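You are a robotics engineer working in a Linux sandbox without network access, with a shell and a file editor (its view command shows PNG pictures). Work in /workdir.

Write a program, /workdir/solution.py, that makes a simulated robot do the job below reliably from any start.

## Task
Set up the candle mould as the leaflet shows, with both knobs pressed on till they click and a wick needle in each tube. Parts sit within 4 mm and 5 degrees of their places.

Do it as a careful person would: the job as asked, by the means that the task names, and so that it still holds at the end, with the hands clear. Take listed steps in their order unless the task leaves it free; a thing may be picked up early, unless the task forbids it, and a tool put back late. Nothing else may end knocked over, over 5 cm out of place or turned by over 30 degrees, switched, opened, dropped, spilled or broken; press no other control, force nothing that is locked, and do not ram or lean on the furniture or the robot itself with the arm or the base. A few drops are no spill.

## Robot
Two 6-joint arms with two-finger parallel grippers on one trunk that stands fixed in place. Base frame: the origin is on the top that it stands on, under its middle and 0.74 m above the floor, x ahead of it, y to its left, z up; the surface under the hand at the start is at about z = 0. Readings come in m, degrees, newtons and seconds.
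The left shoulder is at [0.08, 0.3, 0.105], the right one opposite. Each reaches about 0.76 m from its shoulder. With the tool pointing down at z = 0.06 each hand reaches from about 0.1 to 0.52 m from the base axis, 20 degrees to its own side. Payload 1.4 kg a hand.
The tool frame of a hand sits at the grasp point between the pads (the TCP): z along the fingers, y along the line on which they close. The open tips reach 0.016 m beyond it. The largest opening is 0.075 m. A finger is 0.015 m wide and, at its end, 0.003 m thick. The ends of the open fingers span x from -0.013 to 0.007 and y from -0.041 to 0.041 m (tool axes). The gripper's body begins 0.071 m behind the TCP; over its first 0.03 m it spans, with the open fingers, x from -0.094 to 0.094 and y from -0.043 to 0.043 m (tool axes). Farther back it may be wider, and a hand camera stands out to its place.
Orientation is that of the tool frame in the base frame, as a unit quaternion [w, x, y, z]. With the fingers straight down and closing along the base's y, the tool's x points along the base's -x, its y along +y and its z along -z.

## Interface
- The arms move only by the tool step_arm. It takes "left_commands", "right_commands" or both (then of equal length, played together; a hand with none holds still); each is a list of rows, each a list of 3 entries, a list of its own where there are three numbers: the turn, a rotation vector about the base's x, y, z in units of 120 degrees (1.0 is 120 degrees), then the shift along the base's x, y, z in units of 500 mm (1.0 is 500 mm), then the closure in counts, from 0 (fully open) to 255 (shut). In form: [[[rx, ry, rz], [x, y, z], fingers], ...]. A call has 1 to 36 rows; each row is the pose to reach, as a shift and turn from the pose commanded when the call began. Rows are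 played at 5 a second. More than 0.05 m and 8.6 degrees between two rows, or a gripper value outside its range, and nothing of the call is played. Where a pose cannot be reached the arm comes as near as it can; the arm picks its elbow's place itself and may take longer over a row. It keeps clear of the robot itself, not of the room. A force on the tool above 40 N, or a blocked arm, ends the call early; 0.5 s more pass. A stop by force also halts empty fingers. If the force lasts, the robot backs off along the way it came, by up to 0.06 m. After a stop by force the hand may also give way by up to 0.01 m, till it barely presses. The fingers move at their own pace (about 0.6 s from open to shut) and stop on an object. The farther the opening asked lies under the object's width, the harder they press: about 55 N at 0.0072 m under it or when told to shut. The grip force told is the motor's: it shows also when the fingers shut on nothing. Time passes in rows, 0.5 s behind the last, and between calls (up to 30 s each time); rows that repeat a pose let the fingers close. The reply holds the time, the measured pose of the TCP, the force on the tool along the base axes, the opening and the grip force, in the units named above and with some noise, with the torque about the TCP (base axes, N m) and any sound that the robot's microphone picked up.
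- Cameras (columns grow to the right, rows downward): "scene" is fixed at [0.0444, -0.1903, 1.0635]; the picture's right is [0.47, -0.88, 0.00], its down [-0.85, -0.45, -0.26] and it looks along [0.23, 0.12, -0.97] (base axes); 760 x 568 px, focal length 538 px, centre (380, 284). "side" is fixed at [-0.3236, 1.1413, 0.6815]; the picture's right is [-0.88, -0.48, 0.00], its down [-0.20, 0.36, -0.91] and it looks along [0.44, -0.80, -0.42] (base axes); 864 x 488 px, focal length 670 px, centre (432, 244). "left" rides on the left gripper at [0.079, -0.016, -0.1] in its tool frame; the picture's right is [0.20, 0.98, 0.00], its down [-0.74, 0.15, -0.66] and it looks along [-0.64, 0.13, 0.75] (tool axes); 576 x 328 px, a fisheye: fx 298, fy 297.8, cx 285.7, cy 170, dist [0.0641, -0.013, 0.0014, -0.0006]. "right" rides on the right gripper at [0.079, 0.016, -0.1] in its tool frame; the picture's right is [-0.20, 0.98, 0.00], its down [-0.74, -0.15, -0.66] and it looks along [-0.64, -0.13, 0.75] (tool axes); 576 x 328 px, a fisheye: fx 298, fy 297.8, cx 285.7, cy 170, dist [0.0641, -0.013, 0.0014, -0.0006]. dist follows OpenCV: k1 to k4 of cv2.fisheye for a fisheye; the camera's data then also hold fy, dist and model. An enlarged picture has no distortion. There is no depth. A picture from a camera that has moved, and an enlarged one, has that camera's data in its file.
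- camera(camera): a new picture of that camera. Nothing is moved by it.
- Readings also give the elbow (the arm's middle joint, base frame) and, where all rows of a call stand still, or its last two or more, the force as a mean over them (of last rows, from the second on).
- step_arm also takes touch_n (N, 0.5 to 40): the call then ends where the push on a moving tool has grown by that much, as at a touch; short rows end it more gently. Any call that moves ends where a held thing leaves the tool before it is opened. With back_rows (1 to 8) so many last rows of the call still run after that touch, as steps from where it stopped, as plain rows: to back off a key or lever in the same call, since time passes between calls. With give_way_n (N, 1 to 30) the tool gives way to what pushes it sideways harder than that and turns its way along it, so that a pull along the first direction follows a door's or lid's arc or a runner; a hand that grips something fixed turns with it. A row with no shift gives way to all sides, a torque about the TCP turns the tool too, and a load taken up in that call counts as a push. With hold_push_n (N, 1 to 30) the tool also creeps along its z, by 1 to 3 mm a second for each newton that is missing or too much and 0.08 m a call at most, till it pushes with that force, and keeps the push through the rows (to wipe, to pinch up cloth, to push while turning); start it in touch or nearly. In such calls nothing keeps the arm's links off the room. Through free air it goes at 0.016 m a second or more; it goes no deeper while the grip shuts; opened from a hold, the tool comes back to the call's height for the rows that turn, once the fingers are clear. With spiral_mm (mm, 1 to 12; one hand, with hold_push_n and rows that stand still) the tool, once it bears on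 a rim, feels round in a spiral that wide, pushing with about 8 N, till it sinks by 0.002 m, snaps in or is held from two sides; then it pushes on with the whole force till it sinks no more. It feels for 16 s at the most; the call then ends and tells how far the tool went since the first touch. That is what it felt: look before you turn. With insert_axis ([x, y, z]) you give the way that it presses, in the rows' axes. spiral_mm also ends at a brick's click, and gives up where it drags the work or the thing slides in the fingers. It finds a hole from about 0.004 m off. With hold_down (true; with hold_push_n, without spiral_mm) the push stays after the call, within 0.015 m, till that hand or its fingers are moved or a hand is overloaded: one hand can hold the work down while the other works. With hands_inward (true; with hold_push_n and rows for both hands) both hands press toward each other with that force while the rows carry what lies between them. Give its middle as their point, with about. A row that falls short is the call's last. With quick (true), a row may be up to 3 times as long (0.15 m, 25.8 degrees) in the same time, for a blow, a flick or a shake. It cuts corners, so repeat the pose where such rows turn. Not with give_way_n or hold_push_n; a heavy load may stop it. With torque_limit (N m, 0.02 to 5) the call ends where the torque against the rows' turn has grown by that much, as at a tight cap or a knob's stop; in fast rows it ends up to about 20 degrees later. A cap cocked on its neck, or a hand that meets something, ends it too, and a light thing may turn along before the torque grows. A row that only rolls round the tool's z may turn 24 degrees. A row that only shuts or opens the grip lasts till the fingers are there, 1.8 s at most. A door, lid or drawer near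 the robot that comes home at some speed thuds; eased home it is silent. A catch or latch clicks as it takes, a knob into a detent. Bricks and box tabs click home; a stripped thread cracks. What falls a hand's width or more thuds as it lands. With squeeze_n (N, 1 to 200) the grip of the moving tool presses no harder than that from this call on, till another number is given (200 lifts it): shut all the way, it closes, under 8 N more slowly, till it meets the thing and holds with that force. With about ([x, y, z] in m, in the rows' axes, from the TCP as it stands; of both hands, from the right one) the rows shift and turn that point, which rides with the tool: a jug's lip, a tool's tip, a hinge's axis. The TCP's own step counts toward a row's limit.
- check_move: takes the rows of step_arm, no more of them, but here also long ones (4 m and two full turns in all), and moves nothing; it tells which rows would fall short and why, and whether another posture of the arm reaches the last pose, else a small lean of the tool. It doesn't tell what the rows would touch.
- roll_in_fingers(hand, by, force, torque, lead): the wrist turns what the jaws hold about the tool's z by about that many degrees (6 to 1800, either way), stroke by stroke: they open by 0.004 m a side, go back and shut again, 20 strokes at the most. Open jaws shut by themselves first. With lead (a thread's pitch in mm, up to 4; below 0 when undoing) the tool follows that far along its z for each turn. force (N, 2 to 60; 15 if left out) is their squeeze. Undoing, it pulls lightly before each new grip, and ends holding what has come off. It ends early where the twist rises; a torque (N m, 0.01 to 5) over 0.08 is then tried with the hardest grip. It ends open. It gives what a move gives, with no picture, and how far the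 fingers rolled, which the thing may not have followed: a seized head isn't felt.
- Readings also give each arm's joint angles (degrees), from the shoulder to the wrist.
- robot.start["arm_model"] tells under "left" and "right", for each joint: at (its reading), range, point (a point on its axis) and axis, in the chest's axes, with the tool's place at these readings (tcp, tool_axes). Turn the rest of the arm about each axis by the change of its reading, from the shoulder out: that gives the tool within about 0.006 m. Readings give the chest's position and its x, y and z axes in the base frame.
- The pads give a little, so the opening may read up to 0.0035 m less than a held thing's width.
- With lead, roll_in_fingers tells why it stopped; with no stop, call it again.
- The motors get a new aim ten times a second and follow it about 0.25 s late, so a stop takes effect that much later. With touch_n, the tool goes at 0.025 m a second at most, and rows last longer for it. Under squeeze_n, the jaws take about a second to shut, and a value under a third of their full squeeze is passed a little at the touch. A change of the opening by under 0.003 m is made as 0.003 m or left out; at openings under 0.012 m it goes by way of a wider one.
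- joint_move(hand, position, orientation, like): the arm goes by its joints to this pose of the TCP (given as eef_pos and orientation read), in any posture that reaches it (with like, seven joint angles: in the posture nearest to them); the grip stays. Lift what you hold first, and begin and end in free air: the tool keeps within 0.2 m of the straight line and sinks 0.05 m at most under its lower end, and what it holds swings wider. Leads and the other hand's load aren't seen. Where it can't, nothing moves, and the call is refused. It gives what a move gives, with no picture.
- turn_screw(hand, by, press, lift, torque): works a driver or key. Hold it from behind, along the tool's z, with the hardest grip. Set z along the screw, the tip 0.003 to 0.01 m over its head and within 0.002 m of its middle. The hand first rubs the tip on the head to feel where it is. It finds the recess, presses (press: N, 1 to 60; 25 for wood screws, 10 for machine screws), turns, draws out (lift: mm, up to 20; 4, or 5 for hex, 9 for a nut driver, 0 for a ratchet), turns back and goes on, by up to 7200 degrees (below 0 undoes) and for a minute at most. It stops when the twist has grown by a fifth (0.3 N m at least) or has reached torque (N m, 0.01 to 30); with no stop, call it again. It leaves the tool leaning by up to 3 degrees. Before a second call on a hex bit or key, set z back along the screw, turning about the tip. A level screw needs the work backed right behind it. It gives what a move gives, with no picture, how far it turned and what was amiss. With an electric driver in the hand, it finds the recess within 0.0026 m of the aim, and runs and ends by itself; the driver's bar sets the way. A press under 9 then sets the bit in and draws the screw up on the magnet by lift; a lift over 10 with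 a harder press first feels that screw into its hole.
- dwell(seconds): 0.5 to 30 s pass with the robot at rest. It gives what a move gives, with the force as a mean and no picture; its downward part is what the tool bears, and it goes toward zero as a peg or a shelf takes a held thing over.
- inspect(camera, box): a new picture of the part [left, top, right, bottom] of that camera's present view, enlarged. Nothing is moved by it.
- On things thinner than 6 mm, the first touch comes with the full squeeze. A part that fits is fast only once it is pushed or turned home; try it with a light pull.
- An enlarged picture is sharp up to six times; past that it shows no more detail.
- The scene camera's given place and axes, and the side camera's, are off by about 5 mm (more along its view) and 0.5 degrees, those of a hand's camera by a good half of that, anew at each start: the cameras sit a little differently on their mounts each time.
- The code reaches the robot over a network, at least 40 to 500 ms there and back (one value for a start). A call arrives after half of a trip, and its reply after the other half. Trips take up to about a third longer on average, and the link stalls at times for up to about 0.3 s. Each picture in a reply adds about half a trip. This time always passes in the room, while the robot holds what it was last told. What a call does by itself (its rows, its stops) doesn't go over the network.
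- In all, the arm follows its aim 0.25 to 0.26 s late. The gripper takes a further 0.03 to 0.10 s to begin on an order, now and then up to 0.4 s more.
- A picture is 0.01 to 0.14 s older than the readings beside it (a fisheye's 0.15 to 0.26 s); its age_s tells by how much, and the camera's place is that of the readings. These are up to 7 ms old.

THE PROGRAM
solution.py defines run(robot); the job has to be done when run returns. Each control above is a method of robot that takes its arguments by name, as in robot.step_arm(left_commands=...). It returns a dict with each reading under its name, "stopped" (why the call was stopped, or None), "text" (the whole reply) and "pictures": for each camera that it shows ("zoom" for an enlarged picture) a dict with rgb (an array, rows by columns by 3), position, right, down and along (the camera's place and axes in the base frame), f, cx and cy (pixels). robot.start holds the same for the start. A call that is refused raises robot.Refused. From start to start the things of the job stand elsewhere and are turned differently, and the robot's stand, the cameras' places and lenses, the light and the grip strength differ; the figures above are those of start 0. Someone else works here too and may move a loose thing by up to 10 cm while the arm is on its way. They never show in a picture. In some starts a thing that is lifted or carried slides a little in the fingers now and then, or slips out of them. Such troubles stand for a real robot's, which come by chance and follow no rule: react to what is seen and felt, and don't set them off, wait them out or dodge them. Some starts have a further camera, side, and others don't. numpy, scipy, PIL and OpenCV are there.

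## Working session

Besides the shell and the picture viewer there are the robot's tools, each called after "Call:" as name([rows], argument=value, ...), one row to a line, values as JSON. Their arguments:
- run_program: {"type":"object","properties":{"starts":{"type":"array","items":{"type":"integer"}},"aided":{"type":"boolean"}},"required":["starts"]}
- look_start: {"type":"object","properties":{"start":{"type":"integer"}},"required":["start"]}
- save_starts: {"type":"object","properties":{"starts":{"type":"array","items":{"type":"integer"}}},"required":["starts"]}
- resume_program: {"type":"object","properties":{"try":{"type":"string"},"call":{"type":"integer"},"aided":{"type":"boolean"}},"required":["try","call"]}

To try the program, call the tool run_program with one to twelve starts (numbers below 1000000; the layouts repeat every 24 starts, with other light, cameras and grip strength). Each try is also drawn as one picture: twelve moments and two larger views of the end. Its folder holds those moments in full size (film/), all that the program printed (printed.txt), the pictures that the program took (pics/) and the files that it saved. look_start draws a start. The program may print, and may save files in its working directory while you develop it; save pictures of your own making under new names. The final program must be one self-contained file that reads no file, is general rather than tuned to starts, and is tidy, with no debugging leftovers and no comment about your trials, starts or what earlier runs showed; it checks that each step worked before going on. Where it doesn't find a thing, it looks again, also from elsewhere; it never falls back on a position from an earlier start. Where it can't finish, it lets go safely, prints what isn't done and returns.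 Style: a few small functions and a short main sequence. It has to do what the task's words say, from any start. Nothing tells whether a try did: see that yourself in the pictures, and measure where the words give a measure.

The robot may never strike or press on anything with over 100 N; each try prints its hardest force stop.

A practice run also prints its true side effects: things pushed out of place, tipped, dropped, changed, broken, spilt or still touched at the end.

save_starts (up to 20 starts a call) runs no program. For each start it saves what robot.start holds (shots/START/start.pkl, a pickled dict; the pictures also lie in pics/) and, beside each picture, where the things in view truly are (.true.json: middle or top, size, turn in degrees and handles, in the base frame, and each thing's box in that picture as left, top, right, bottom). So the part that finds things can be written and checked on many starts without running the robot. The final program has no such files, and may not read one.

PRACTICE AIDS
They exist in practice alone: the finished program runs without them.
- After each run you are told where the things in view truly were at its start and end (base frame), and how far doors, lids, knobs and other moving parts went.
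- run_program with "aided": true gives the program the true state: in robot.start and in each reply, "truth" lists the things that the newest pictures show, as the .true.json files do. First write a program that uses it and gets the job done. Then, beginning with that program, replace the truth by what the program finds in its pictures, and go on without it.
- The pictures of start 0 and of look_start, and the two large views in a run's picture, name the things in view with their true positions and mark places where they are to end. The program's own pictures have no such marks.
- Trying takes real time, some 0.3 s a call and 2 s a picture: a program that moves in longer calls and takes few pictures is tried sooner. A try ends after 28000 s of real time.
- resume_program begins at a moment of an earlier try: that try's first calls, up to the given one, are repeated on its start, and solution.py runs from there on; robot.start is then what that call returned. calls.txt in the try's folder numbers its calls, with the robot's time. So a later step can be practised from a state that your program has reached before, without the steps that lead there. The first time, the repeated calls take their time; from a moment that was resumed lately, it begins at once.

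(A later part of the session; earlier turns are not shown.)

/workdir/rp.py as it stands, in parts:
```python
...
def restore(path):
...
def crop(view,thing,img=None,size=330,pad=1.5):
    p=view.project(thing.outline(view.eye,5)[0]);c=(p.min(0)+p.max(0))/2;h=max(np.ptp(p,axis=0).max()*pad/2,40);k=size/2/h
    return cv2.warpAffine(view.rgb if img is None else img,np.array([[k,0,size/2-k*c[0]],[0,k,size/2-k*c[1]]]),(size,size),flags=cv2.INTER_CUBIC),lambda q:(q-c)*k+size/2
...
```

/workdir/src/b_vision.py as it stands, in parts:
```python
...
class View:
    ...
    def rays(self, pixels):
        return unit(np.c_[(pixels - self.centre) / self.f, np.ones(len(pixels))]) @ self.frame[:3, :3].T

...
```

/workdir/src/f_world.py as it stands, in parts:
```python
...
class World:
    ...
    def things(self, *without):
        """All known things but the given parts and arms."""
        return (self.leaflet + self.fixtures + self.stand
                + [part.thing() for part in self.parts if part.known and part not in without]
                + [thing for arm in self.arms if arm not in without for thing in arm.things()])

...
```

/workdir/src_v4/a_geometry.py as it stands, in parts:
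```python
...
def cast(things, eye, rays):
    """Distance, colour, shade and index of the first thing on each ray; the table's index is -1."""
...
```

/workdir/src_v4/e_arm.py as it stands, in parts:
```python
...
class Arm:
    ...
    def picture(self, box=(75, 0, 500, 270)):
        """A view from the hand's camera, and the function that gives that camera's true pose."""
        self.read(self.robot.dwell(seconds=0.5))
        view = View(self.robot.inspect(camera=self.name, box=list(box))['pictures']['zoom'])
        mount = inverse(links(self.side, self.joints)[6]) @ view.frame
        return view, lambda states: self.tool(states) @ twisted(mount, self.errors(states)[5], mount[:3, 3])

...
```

Call:
run_program(starts=[47,71,59,40,36,38,33,30], aided=true)

```text
start 47: the program ran to its end; ended at 1073 s after 511 calls; force stops 0; side effects: none; picture: runs/026_start47/film.png
truly, at the start (base frame, m): rack plate middle [0.418, 0.315, 0.011], turned -75.0 degrees; slim mould tube middle [0.308, 0.592, 0.067], turned -90.0 degrees; blue wick needle middle [0.346, 0.07, 0.062], turned -90.0 degrees; slim mould tube middle [0.303, 0.533, 0.065], turned -107.0 degrees; blue wick needle middle [0.346, 0.006, 0.062], turned -90.0 degrees; thick mould tube middle [0.442, 0.539, 0.016], turned 35.0 degrees; red wick needle middle [0.178, -0.063, 0.011], turned -45.0 degrees; thick mould tube middle [0.137, 0.397, 0.016], turned 24.0 degrees; red wick needle middle [0.488, -0.086, 0.011], turned -31.0 degrees; black knob middle [0.202, 0.197, 0.015], turned -109.0 degrees; black knob middle [0.146, 0.076, 0.015], turned -101.0 degrees
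truly, at the end (base frame, m): rack plate middle [0.33, 0.301, 0.081], turned -90.0 degrees; slim mould tube middle [0.308, 0.592, 0.067], turned -90.0 degrees; blue wick needle middle [0.346, 0.07, 0.062], turned -90.0 degrees; slim mould tube middle [0.303, 0.533, 0.065], turned -107.0 degrees; blue wick needle middle [0.346, 0.006, 0.062], turned -90.0 degrees; thick mould tube middle [0.33, 0.325, 0.069], turned 25.0 degrees; red wick needle middle [0.178, -0.063, 0.011], turned -45.0 degrees; thick mould tube middle [0.137, 0.397, 0.016], turned 24.0 degrees; red wick needle middle [0.488, -0.086, 0.011], turned -31.0 degrees; black knob middle [0.33, 0.408, 0.102], turned 171.0 degrees; black knob middle [0.33, 0.192, 0.102], turned -155.0 degrees
there is no way to hold the thick tube
the thick tube is not where it was
the thick tube is not where it was
the thick tube is not where it was
the thick tube is not where it was
the thick tube is not where it was
there is no way to hold the thick tube
the thick tube is not where it was
the thick tube is not where it was
there is no way to hold the thick tube
Not in place: thick tube, slim tube, slim tube, red needle, red needle, blue needle, blue needle

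start 71: the program ran to its end; ended at 873 s after 693 calls; force stops 0; side effects: none; picture: runs/026_start71/film.png
truly, at the start (base frame, m): rack plate middle [0.418, 0.315, 0.011], turned -75.0 degrees; slim mould tube middle [0.308, 0.592, 0.067], turned -90.0 degrees; blue wick needle middle [0.346, 0.07, 0.062], turned -90.0 degrees; slim mould tube middle [0.308, 0.528, 0.067], turned -90.0 degrees; blue wick needle middle [0.346, 0.006, 0.062], turned -90.0 degrees; thick mould tube middle [0.442, 0.539, 0.016], turned 35.0 degrees; red wick needle middle [0.178, -0.063, 0.011], turned -45.0 degrees; thick mould tube middle [0.137, 0.397, 0.016], turned 24.0 degrees; red wick needle middle [0.488, -0.086, 0.011], turned -31.0 degrees; black knob middle [0.202, 0.197, 0.015], turned -109.0 degrees; black knob middle [0.146, 0.076, 0.015], turned -101.0 degrees
truly, at the end (base frame, m): rack plate middle [0.331, 0.3, 0.081], turned 90.0 degrees; slim mould tube middle [0.33, 0.231, 0.069], turned -156.0 degrees; blue wick needle middle [0.33, 0.368, 0.097], turned 30.0 degrees; slim mould tube middle [0.33, 0.369, 0.069], turned -27.0 degrees; blue wick needle middle [0.33, 0.231, 0.097], turned -34.0 degrees; thick mould tube middle [0.33, 0.276, 0.069], turned 96.0 degrees; red wick needle middle [0.329, 0.324, 0.097], turned 83.0 degrees; thick mould tube middle [0.33, 0.324, 0.069], turned 82.0 degrees; red wick needle middle [0.329, 0.276, 0.097], turned -40.0 degrees; black knob middle [0.33, 0.408, 0.102], turned -138.0 degrees; black knob middle [0.33, 0.192, 0.102], turned -8.0 degrees
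The candle mould is set up.

start 59: the program ran to its end; ended at 1178 s after 893 calls; force stops 0; side effects: none; picture: runs/026_start59/film.png
truly, at the start (base frame, m): rack plate middle [0.183, 0.48, 0.006], turned 117.0 degrees; slim mould tube middle [0.308, 0.492, 0.067], turned -90.0 degrees; blue wick needle middle [0.346, -0.03, 0.062], turned -90.0 degrees; slim mould tube middle [0.308, 0.428, 0.067], turned -90.0 degrees; blue wick needle middle [0.346, -0.094, 0.062], turned -90.0 degrees; thick mould tube middle [0.475, 0.412, 0.015], turned -11.0 degrees; red wick needle middle [0.208, -0.211, 0.011], turned -60.0 degrees; thick mould tube middle [0.471, 0.062, 0.016], turned 86.0 degrees; red wick needle middle [0.2, -0.009, 0.011], turned -73.0 degrees; black knob middle [0.428, 0.127, 0.015], turned -104.0 degrees; black knob middle [0.245, 0.055, 0.015], turned 159.0 degrees
truly, at the end (base frame, m): rack plate middle [0.331, 0.199, 0.081], turned 90.0 degrees; slim mould tube middle [0.33, 0.268, 0.069], turned -161.0 degrees; blue wick needle middle [0.329, 0.131, 0.097], turned -3.0 degrees; slim mould tube middle [0.33, 0.131, 0.069], turned -141.0 degrees; blue wick needle middle [0.33, 0.269, 0.097], turned -35.0 degrees; thick mould tube middle [0.33, 0.224, 0.069], turned -45.0 degrees; red wick needle middle [0.33, 0.176, 0.097], turned 157.0 degrees; thick mould tube middle [0.33, 0.176, 0.069], turned 105.0 degrees; red wick needle middle [0.329, 0.224, 0.097], turned 117.0 degrees; black knob middle [0.33, 0.308, 0.102], turned -26.0 degrees; black knob middle [0.33, 0.092, 0.102], turned -92.0 degrees
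the red needle did not go down
The candle mould is set up.

start 40: the program ran to its end; ended at 1256 s after 842 calls; force stops 0; side effects: none; picture: runs/026_start40/film.png
truly, at the start (base frame, m): rack plate middle [0.174, -0.031, 0.006], turned 103.0 degrees; slim mould tube middle [0.308, 0.392, 0.067], turned -90.0 degrees; blue wick needle middle [0.346, -0.13, 0.062], turned -90.0 degrees; slim mould tube middle [0.308, 0.328, 0.067], turned -90.0 degrees; blue wick needle middle [0.346, -0.194, 0.062], turned -90.0 degrees; thick mould tube middle [0.215, 0.304, 0.016], turned 118.0 degrees; red wick needle middle [0.374, 0.19, 0.02], turned 31.0 degrees; thick mould tube middle [0.462, 0.341, 0.015], turned -147.0 degrees; red wick needle middle [0.386, 0.041, 0.019], turned 71.0 degrees; black knob middle [0.271, -0.197, 0.015], turned -63.0 degrees; black knob middle [0.529, -0.065, 0.015], turned 51.0 degrees; candle mould leaflet middle [0.614, 0.194, 0.133], turned -83.0 degrees
truly, at the end (base frame, m): rack plate middle [0.331, 0.101, 0.081], turned 90.0 degrees; slim mould tube middle [0.33, 0.169, 0.069], turned 166.0 degrees; blue wick needle middle [0.33, 0.169, 0.097], turned -118.0 degrees; slim mould tube middle [0.33, 0.031, 0.069], turned 177.0 degrees; blue wick needle middle [0.329, 0.031, 0.097], turned -51.0 degrees; thick mould tube middle [0.33, 0.076, 0.069], turned 91.0 degrees; red wick needle middle [0.331, 0.076, 0.097], turned 75.0 degrees; thick mould tube middle [0.33, 0.124, 0.069], turned -73.0 degrees; red wick needle middle [0.329, 0.124, 0.097], turned 90.0 degrees; black knob middle [0.33, 0.208, 0.102], turned -63.0 degrees; black knob middle [0.33, -0.008, 0.102], turned 78.0 degrees
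the left arm fell short
The candle mould is set up.

start 36: the program ran to its end; ended at 1293 s after 782 calls; force stops 0; side effects: none; picture: runs/026_start36/film.png
truly, at the start (base frame, m): rack plate middle [0.226, 0.12, 0.018], turned 91.0 degrees; slim mould tube middle [0.308, 0.442, 0.067], turned -90.0 degrees; blue wick needle middle [0.346, -0.08, 0.062], turned -90.0 degrees; slim mould tube middle [0.308, 0.378, 0.067], turned -90.0 degrees; blue wick needle middle [0.346, -0.144, 0.062], turned -90.0 degrees; thick mould tube middle [0.25, 0.449, 0.015], turned -26.0 degrees; red wick needle middle [0.164, -0.098, 0.011], turned -23.0 degrees; thick mould tube middle [0.38, 0.321, 0.015], turned -81.0 degrees; red wick needle middle [0.572, -0.09, 0.011], turned 33.0 degrees; black knob middle [0.187, 0.279, 0.015], turned 45.0 degrees; black knob middle [0.431, 0.045, 0.015], turned 107.0 degrees; candle mould leaflet middle [0.61, 0.238, 0.133], turned -80.0 degrees
truly, at the end (base frame, m): rack plate middle [0.331, 0.151, 0.081], turned 90.0 degrees; slim mould tube middle [0.33, 0.219, 0.069], turned 151.0 degrees; blue wick needle middle [0.33, 0.219, 0.097], turned -66.0 degrees; slim mould tube middle [0.33, 0.081, 0.069], turned -131.0 degrees; blue wick needle middle [0.33, 0.081, 0.097], turned -30.0 degrees; thick mould tube middle [0.33, 0.174, 0.069], turned 37.0 degrees; red wick needle middle [0.329, 0.174, 0.097], turned 26.0 degrees; thick mould tube middle [0.33, 0.126, 0.069], turned 101.0 degrees; red wick needle middle [0.329, 0.126, 0.097], turned 120.0 degrees; black knob middle [0.33, 0.042, 0.102], turned -19.0 degrees; black knob middle [0.33, 0.258, 0.102], turned 178.0 degrees
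The candle mould is set up.

start 38: the program ran to its end; ended at 1276 s after 879 calls; force stops 0; side effects: none; picture: runs/026_start38/film.png
truly, at the start (base frame, m): rack plate middle [0.154, 0.035, 0.006], turned -70.0 degrees; slim mould tube middle [0.308, 0.392, 0.067], turned -90.0 degrees; blue wick needle middle [0.346, -0.13, 0.062], turned -90.0 degrees; slim mould tube middle [0.308, 0.328, 0.067], turned -90.0 degrees; blue wick needle middle [0.346, -0.194, 0.062], turned -90.0 degrees; thick mould tube middle [0.469, 0.461, 0.015], turned -41.0 degrees; red wick needle middle [0.492, -0.189, 0.011], turned 57.0 degrees; thick mould tube middle [0.271, 0.537, 0.016], turned -85.0 degrees; red wick needle middle [0.259, -0.167, 0.011], turned -22.0 degrees; black knob middle [0.497, -0.121, 0.015], turned -70.0 degrees; black knob middle [0.448, 0.144, 0.015], turned -79.0 degrees; candle mould leaflet middle [0.63, 0.152, 0.133], turned -83.0 degrees
truly, at the end (base frame, m): rack plate middle [0.331, 0.101, 0.081], turned -90.0 degrees; slim mould tube middle [0.329, 0.169, 0.069], turned -165.0 degrees; blue wick needle middle [0.329, 0.169, 0.097], turned -5.0 degrees; slim mould tube middle [0.33, 0.031, 0.069], turned -175.0 degrees; blue wick needle middle [0.329, 0.031, 0.097], turned -57.0 degrees; thick mould tube middle [0.33, 0.124, 0.069], turned -167.0 degrees; red wick needle middle [0.329, 0.075, 0.097], turned 119.0 degrees; thick mould tube middle [0.33, 0.076, 0.069], turned -153.0 degrees; red wick needle middle [0.33, 0.123, 0.097], turned 120.0 degrees; black knob middle [0.33, -0.008, 0.102], turned -30.0 degrees; black knob middle [0.33, 0.208, 0.102], turned -149.0 degrees
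the left arm stopped in row 8 (left hand): the held thing left the tool; the commanded pose is now the measured one
the thick tube does not lie as planned
the left arm stopped in row 1 (left hand): the held thing left the tool; the commanded pose is now the measured one
The candle mould is set up.

start 33: the program ran to its end; ended at 1070 s after 812 calls; force stops 0; side effects: none; picture: runs/026_start33/film.png
truly, at the start (base frame, m): rack plate middle [0.169, -0.006, 0.006], turned -116.0 degrees; slim mould tube middle [0.308, 0.192, 0.067], turned -90.0 degrees; blue wick needle middle [0.346, -0.33, 0.062], turned -90.0 degrees; slim mould tube middle [0.308, 0.128, 0.067], turned -90.0 degrees; blue wick needle middle [0.346, -0.394, 0.062], turned -90.0 degrees; thick mould tube middle [0.383, 0.067, 0.016], turned 101.0 degrees; red wick needle middle [0.413, -0.211, 0.015], turned 71.0 degrees; thick mould tube middle [0.47, 0.193, 0.015], turned 140.0 degrees; red wick needle middle [0.231, -0.363, 0.011], turned -100.0 degrees; black knob middle [0.522, -0.407, 0.015], turned 155.0 degrees; black knob middle [0.134, -0.172, 0.015], turned 5.0 degrees
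truly, at the end (base frame, m): rack plate middle [0.331, -0.099, 0.081], turned -90.0 degrees; slim mould tube middle [0.33, -0.169, 0.069], turned -88.0 degrees; blue wick needle middle [0.33, -0.031, 0.097], turned -50.0 degrees; slim mould tube middle [0.33, -0.031, 0.069], turned 171.0 degrees; blue wick needle middle [0.33, -0.168, 0.097], turned -120.0 degrees; thick mould tube middle [0.33, -0.124, 0.069], turned 94.0 degrees; red wick needle middle [0.329, -0.076, 0.097], turned 105.0 degrees; thick mould tube middle [0.33, -0.076, 0.069], turned 146.0 degrees; red wick needle middle [0.33, -0.124, 0.097], turned 155.0 degrees; black knob middle [0.33, 0.008, 0.102], turned -108.0 degrees; black knob middle [0.33, -0.208, 0.102], turned -2.0 degrees
the knob did not go down
The candle mould is set up.

start 30: the program ran to its end; ended at 1015 s after 827 calls; force stops 0; side effects: none; picture: runs/026_start30/film.png
truly, at the start (base frame, m): rack plate middle [0.129, -0.112, 0.006], turned 8.0 degrees; slim mould tube middle [0.308, 0.092, 0.067], turned -90.0 degrees; blue wick needle middle [0.346, -0.43, 0.062], turned -90.0 degrees; slim mould tube middle [0.308, 0.028, 0.067], turned -90.0 degrees; blue wick needle middle [0.346, -0.494, 0.062], turned -90.0 degrees; thick mould tube middle [0.522, 0.033, 0.016], turned 125.0 degrees; red wick needle middle [0.467, -0.264, 0.011], turned 41.0 degrees; thick mould tube middle [0.428, -0.128, 0.016], turned 73.0 degrees; red wick needle middle [0.178, -0.503, 0.011], turned -79.0 degrees; black knob middle [0.241, -0.3, 0.015], turned -112.0 degrees; black knob middle [0.254, -0.388, 0.015], turned -34.0 degrees; candle mould leaflet middle [0.639, -0.214, 0.133], turned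 -91.0 degrees
truly, at the end (base frame, m): rack plate middle [0.331, -0.2, 0.081], turned 90.0 degrees; slim mould tube middle [0.33, -0.269, 0.069], turned -32.0 degrees; blue wick needle middle [0.33, -0.13, 0.097], turned -64.0 degrees; slim mould tube middle [0.33, -0.131, 0.069], turned -18.0 degrees; blue wick needle middle [0.331, -0.269, 0.097], turned -121.0 degrees; thick mould tube middle [0.33, -0.224, 0.069], turned 91.0 degrees; red wick needle middle [0.33, -0.224, 0.097], turned 107.0 degrees; thick mould tube middle [0.33, -0.176, 0.069], turned 47.0 degrees; red wick needle middle [0.329, -0.176, 0.097], turned 102.0 degrees; black knob middle [0.33, -0.308, 0.102], turned -141.0 degrees; black knob middle [0.33, -0.092, 0.102], turned -61.0 degrees
the knob is not where it was
the knob did not click
The candle mould is set up.
```

```bash
cd /workdir && grep -n "survey\|search_by_hand\|TROUBLE\|> carry\|part thick tube\|lost" runs/026_start47/log.txt | cut -c1-190 | head -90; ls runs/026_start47/*.pkl | tr '\n' ' ' | sed 's/runs.026_start47.//g'
```

```text
2:  > survey  call 3 t3
5:    v1 part thick tube ok q0.98 len351 moved [ 0.1  0.  -0.2] [-0.1 -0.1 -0.1] err [-2.7  2.2 -0.7] true [115.5 236.5  16. ] yaw 35.0 tilt 90
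14:  > survey  call 9 t173
35:> carry  plate[89. 14. 11.] move(left cost 3.3 lean -10 at [-0.  21.9 19.2])to[ 0.  0. 81.] call 47 t244
70:> carry  knob[-128. -102.   15.] move(left cost 0.7 lean 20 at [ 4.6  0.  27.8])to[  0. 108. 102.] call 102 t295
108:> carry  knob[-184. -223.   15.] move(left cost 0.7 lean 20 at [ 4.6  0.  27.8])to[  -0. -108.  102.] call 158 t342
146:> carry  thick tube[113. 239.  15.] move(left cost 2.1 lean 60 at [ 11.4   0.  106.3])to[ 0. 24. 69.] call 214 t376
151:    v29 part thick tube ok q0.97 len362 moved [ 0.5 -0.2  1.7] [0.8 0.5 0.1] err [-2.1  2.   1.1] true [115.5 236.5  16. ] yaw 35.0 tilt 90
154:    v30 part thick tube ok q0.93 len385 moved [-0.1  0.1  0. ] [-0.3 -0.2 -0.1] err [-2.1  2.   1.1] true [115.5 236.5  16. ] yaw 35.0 tilt 90
163:    v31 part thick tube ok q0.88 len292 moved [-0.2  0.1 -0. ] [-0.  -0.  -0.1] err [-2.4  2.2  1.2] true [115.5 234.5  69. ] yaw 35.0 tilt 89
166:      v32 part thick tube ok q0.93 len282 moved [-0.5 -0.3  0.8] [0.2 0.3 0. ] err [-4.1  1.2  0.3] true [ -3.5  29.5 155. ] yaw 25.0 tilt 3
170:        v33 part thick tube ok q0.88 len281 moved [-0.5 -0.1  0.9] [0.1 0.3 0. ] err [-4.   1.   0.8] true [  2.5  24.5 149. ] yaw 24.0 tilt 0
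173:        v34 part thick tube ok q0.92 len282 moved [-0.6  0.1  0.6] [0.2 0.3 0. ] err [-4.2  2.   0.3] true [  3.5  21.5 150. ] yaw 24.0 tilt 1
177:        v35 part thick tube ok q0.93 len233 moved [-0.3 -0.1  1. ] [0.2 0.1 0. ] err [-3.6  1.1  0.2] true [  3.5  22.5 127. ] yaw 25.0 tilt 1
187:    v36 part thick tube ok q0.82 len203 moved [-0.3 -0.1  0.4] [-0.3 -0.2  0. ] err [-3.8  1.4  0.5] true [ 3.5 22.5 69. ] yaw 25.0 tilt 1
188:> search_by_hand  thick tube call 280 t421
190:  v37 part thick tube ok q0.66 len252 moved [ 0.1  1.  -0.2] [ 0.3  0.2 -1.2] err [ 345.6 -459.   -53.7] true [ 3.5 22.5 69. ] yaw 25.0 tilt 1
197:  > survey  call 292 t434
199:    v38 part thick tube ok q0.87 len140 moved [-2.  -8.1 -1.9] [-1.7  0.5 -0.9] err [ 17.  -17.5  -2.4] true [-189.5   94.5   16. ] yaw 24.0 tilt 90
203:> carry  thick tube[-172.   77.   14.] move(left cost 4.4 lean -80 at [-11.5   0.   84.1])to[ -39. -412.   16.] call 296 t462
208:    v39 part thick tube FAIL q0.18 len485 moved [0. 0. 0.] [0. 0. 0.] err [ 17.  -17.5  -2.4] true [-189.5   94.5   16. ] yaw 24.0 tilt 90
209:    TROUBLE the thick tube is not where it was
210:  TROUBLE the thick tube is not where it was
216:  > survey  call 309 t472
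218:  > survey  call 315 t485
220:> search_by_hand  thick tube call 321 t503
222:  v42 part thick tube ok q0.79 len216 moved [ 0.1 -0.1  0. ] [-0.  -0.  -0.1] err [ 288.2 -366.5  -53.4] true [ 3.5 22.5 69. ] yaw 25.0 tilt 1
226:> carry  thick tube[ 292. -344.   16.] move(left cost 13.5 lean 130 at [ 7.9  0.  45.8])to[-126. -561.   16.] call 325 t518
231:    v43 part thick tube FAIL q0.07 len221 moved [0. 0. 0.] [0. 0. 0.] err [ 288.2 -366.5  -53.4] true [ 3.5 22.5 69. ] yaw 25.0 tilt 1
232:    TROUBLE the thick tube is not where it was
233:  TROUBLE the thick tube is not where it was
239:  > survey  call 338 t530
241:  > survey  call 344 t547
243:> search_by_hand  thick tube call 350 t559
245:  v46 part thick tube ok q0.77 len195 moved [ 0.4 -0.3  0.4] [ 0.3  0.1 -0.4] err [ 279.5 -364.8  -53. ] true [ 3.5 22.5 69. ] yaw 25.0 tilt 1
249:> carry  thick tube[ 283. -342.   16.] move(left cost 12.6 lean 130 at [ 7.9  0.  45.8])to[-126. -561.   16.] call 354 t575
254:    v47 part thick tube FAIL q0.21 len191 moved [0. 0. 0.] [0. 0. 0.] err [ 279.5 -364.8  -53. ] true [ 3.5 22.5 69. ] yaw 25.0 tilt 1
255:    TROUBLE the thick tube is not where it was
256:  TROUBLE the thick tube is not where it was
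262:  > survey  call 368 t589
264:    v48 part thick tube ok q0.55 len192 moved [-0.4  0.3  0.2] [ 0.3 -0.  -2.8] err [22.7 13.4 -0.3] true [-189.5   94.5   16. ] yaw 24.0 tilt 90
268:> carry  thick tube[-167.  108.   16.] move(left cost 2.7 lean -80 at [-7.5  0.  83.4])to[ -39. -412.   16.] call 372 t617
273:    v49 part thick tube FAIL q0.23 len484 moved [0. 0. 0.] [0. 0. 0.] err [22.7 13.4 -0.3] true [-189.5   94.5   16. ] yaw 24.0 tilt 90
274:    TROUBLE the thick tube is not where it was
275:  TROUBLE the thick tube is not where it was
281:  > survey  call 385 t626
283:  > survey  call 391 t638
285:> search_by_hand  thick tube call 397 t653
287:  v52 part thick tube ok q0.70 len238 moved [ 0.1  2.3 -0.9] [-0.2 -0.1 -1.9] err [ 312.7 -405.3  -54.4] true [ 3.5 22.5 69. ] yaw 25.0 tilt 1
291:> carry  thick tube[ 316. -383.   15.] move(right cost 20.4 lean 130 at [ 7.9  0.  45.8])to[   1. -665.   16.] call 401 t665
296:    v53 part thick tube FAIL q0.17 len216 moved [0. 0. 0.] [0. 0. 0.] err [ 312.7 -405.3  -54.4] true [ 3.5 22.5 69. ] yaw 25.0 tilt 1
297:    TROUBLE the thick tube is not where it was
298:  TROUBLE the thick tube is not where it was
304:  > survey  call 414 t675
306:  > survey  call 420 t691
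308:> search_by_hand  thick tube call 426 t704
310:  v56 part thick tube ok q0.71 len227 moved [ 0.2  1.  -0.5] [-0.3 -0.2 -0.7] err [ 302.5 -387.6  -54. ] true [ 3.5 22.5 69. ] yaw 25.0 tilt 1
317:  > survey  call 436 t720
319:  > survey  call 442 t734
321:> search_by_hand  thick tube call 448 t745
323:  v59 part thick tube ok q0.76 len235 moved [ 0.2 -0.3  0. ] [-0.1 -0.1 -0.3] err [ 288.9 -379.5  -53.4] true [ 3.5 22.5 69. ] yaw 25.0 tilt 1
327:> carry  thick tube[ 292. -357.   16.] move(left cost 18.0 lean 130 at [ 7.9  0.  45.8])to[-126. -561.   16.] call 452 t757
332:    v60 part thick tube FAIL q0.23 len249 moved [0. 0. 0.] [0. 0. 0.] err [ 288.9 -379.5  -53.4] true [ 3.5 22.5 69. ] yaw 25.0 tilt 1
333:    TROUBLE the thick tube is not where it was
334:  TROUBLE the thick tube is not where it was
340:  > survey  call 461 t765
342:  > survey  call 467 t777
344:> search_by_hand  thick tube call 473 t789
346:  v63 part thick tube ok q0.68 len235 moved [-0.1  2.3 -1.1] [-0.1 -0.1 -2.2] err [ 318.5 -429.5  -54.6] true [ 3.5 22.5 69. ] yaw 25.0 tilt 1
350:> carry  thick tube[ 322. -407.   14.] move(right cost 20.6 lean 130 at [ 7.9  0.  45.8])to[   1. -665.   16.] call 477 t803
355:    v64 part thick tube FAIL q0.27 len258 moved [0. 0. 0.] [0. 0. 0.] err [ 318.5 -429.5  -54.6] true [ 3.5 22.5 69. ] yaw 25.0 tilt 1
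356:    TROUBLE the thick tube is not where it was
357:  TROUBLE the thick tube is not where it was
363:  > survey  call 489 t813
365:  > survey  call 495 t825
367:> search_by_hand  thick tube call 501 t836
369:  v67 part thick tube ok q0.64 len241 moved [ 0.1  0.3 -0.2] [-0.2 -0.1 -0.4] err [ 319.7 -429.9  -53.7] true [ 3.5 22.5 69. ] yaw 25.0 tilt 1
d001.pkl d002.pkl d011.pkl d012.pkl d013.pkl d014.pkl d015.pkl d016.pkl d017.pkl d018.pkl d019.pkl d020.pkl d021.pkl d022.pkl d023.pkl d024.pkl d025.pkl d026.pkl d027.pkl d028.pkl d029.pkl d030.pkl d031.pkl d032.pkl d033.pkl d034.pkl d035.pkl d036.pkl d038.pkl d039.pkl d040.pkl d041.pkl d043.pkl d044.pkl d045.pkl d047.pkl d048.pkl d049.pkl d050.pkl d051.pkl d053.pkl d054.pkl d055.pkl d057.pkl d058.pkl d060.pkl d061.pkl d062.pkl d064.pkl d065.pkl d066.pkl 
```

```bash
cd /workdir && python - <<'E'
from PIL import Image
import numpy as np
R='runs/026_start47/'
a=Image.open(R+'v002.jpg').crop((0,100,900,800));b=Image.open(R+'v001.jpg').crop((0,100,900,800))
row=[Image.open(R+'v%03d.jpg'%n).resize((600,381)) for n in (37,39,42)]
im=Image.new('RGB',(1800,1081));im.paste(b,(0,0));im.paste(a,(900,0))
for k,r in enumerate(row): im.paste(r,(600*k,700))
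im.save('pics/v.png')
E
```

```text
(no output)
```

View /workdir/pics/v.png

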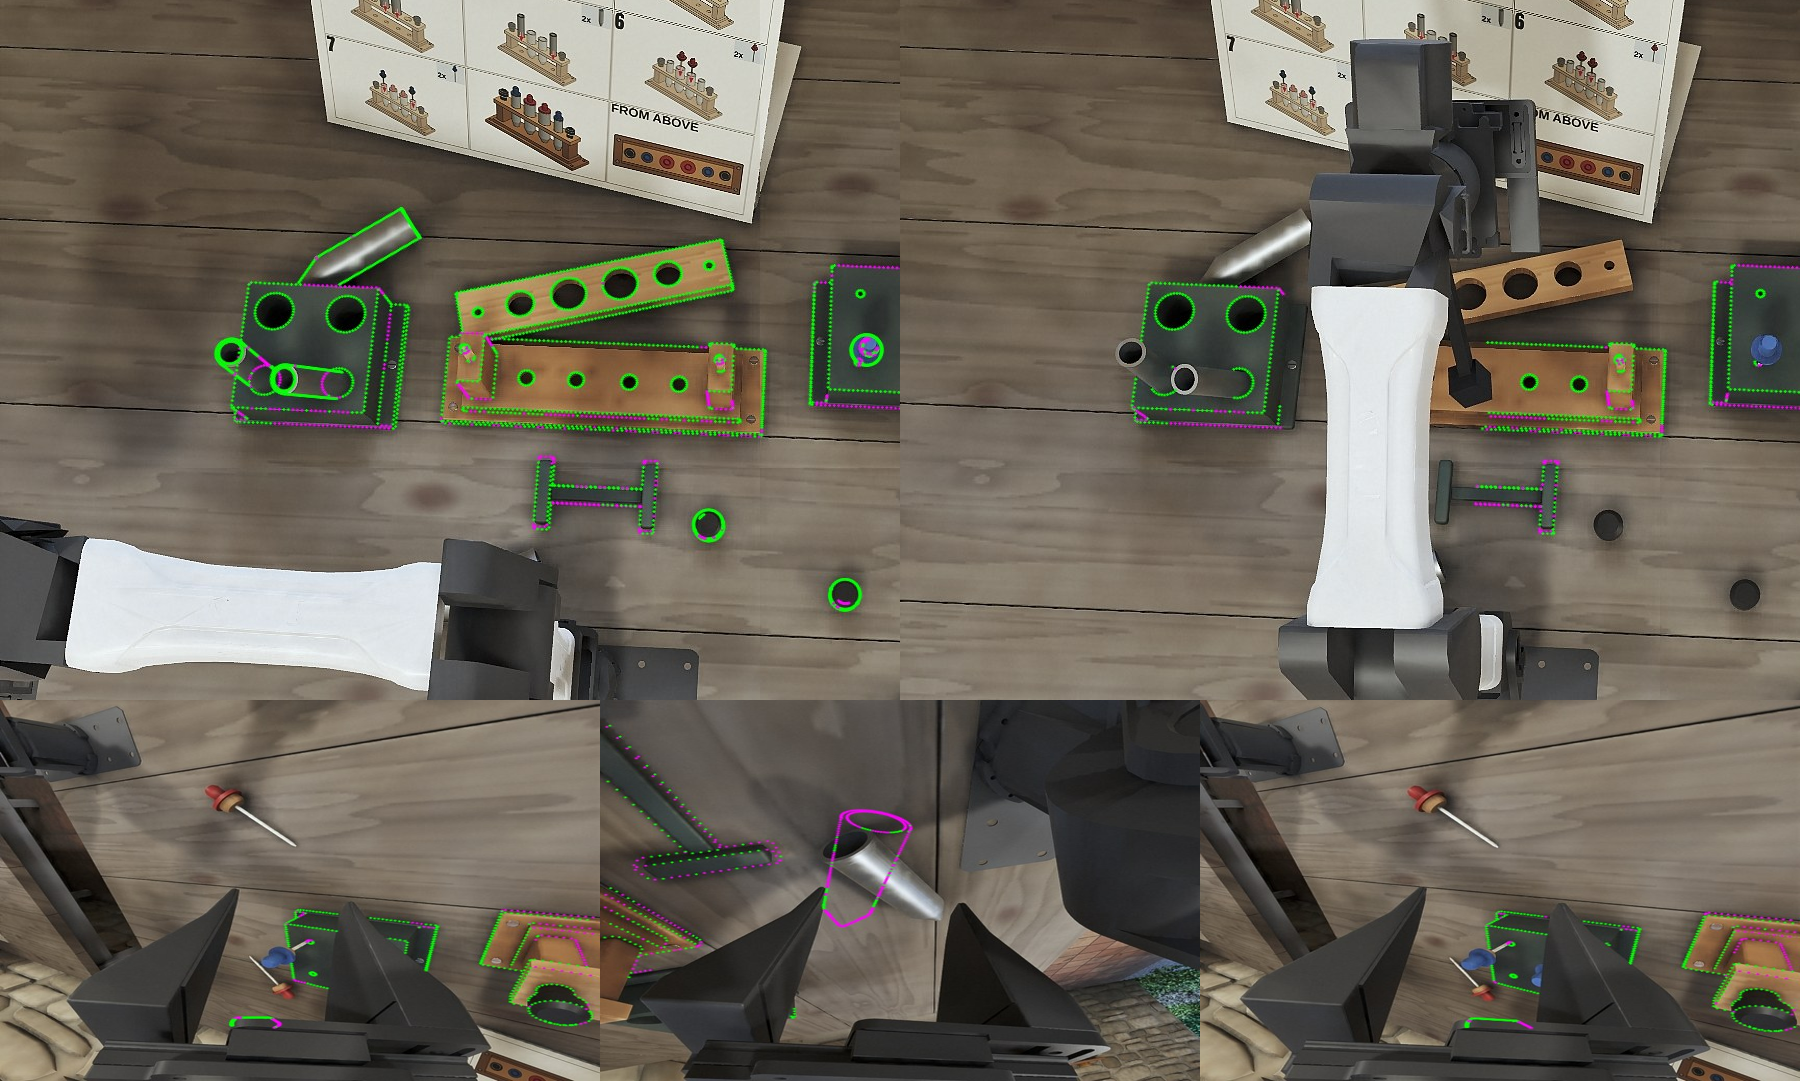

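```bash
cd /workdir && export OMP_NUM_THREADS=1 OPENBLAS_NUM_THREADS=1 && cat > t_hand.py <<'E'
import sys;sys.path.insert(0,'/workdir')
from rp import *
ims=[]
for d in sys.argv[1:]:
    name,w,args,true=restore('runs/'+d+'.pkl')
    arm=args[0] if name=='confirm' else args[0].hand
    view,cams=arm.picture();view.frame=cams(w.belief.mean)
    px=np.stack(np.meshgrid(np.arange(view.size[0]),np.arange(view.size[1])),-1).reshape(-1,2)
    which=cast(arm.things(),view.eye,view.rays(px))[3].reshape(view.size[::-1])
    im=np.clip(view.rgb*1.6,0,255).astype(np.uint8);m=(which>=0).astype(np.uint8);im[(m-cv2.erode(m,np.ones((3,3))))>0]=(255,0,0);ims.append(im)
    print(arm.name,arm.gap,view.size,view.f)
Image.fromarray(np.vstack([np.hstack(ims[:3]),np.hstack(ims[3:])])).save('pics/v.png')
E
python t_hand.py 026_start47/d039 026_start47/d043 026_start47/d053 026_start47/d064 026_start47/d011 026_start47/d020
```

```text
left 54.6 [576 576] 307.1
left 54.6 [576 576] 307.1
right 55.0 [576 576] 307.1
right 55.0 [576 576] 307.1
left 72.0 [576 576] 307.1
left 24.5 [576 576] 307.1
```

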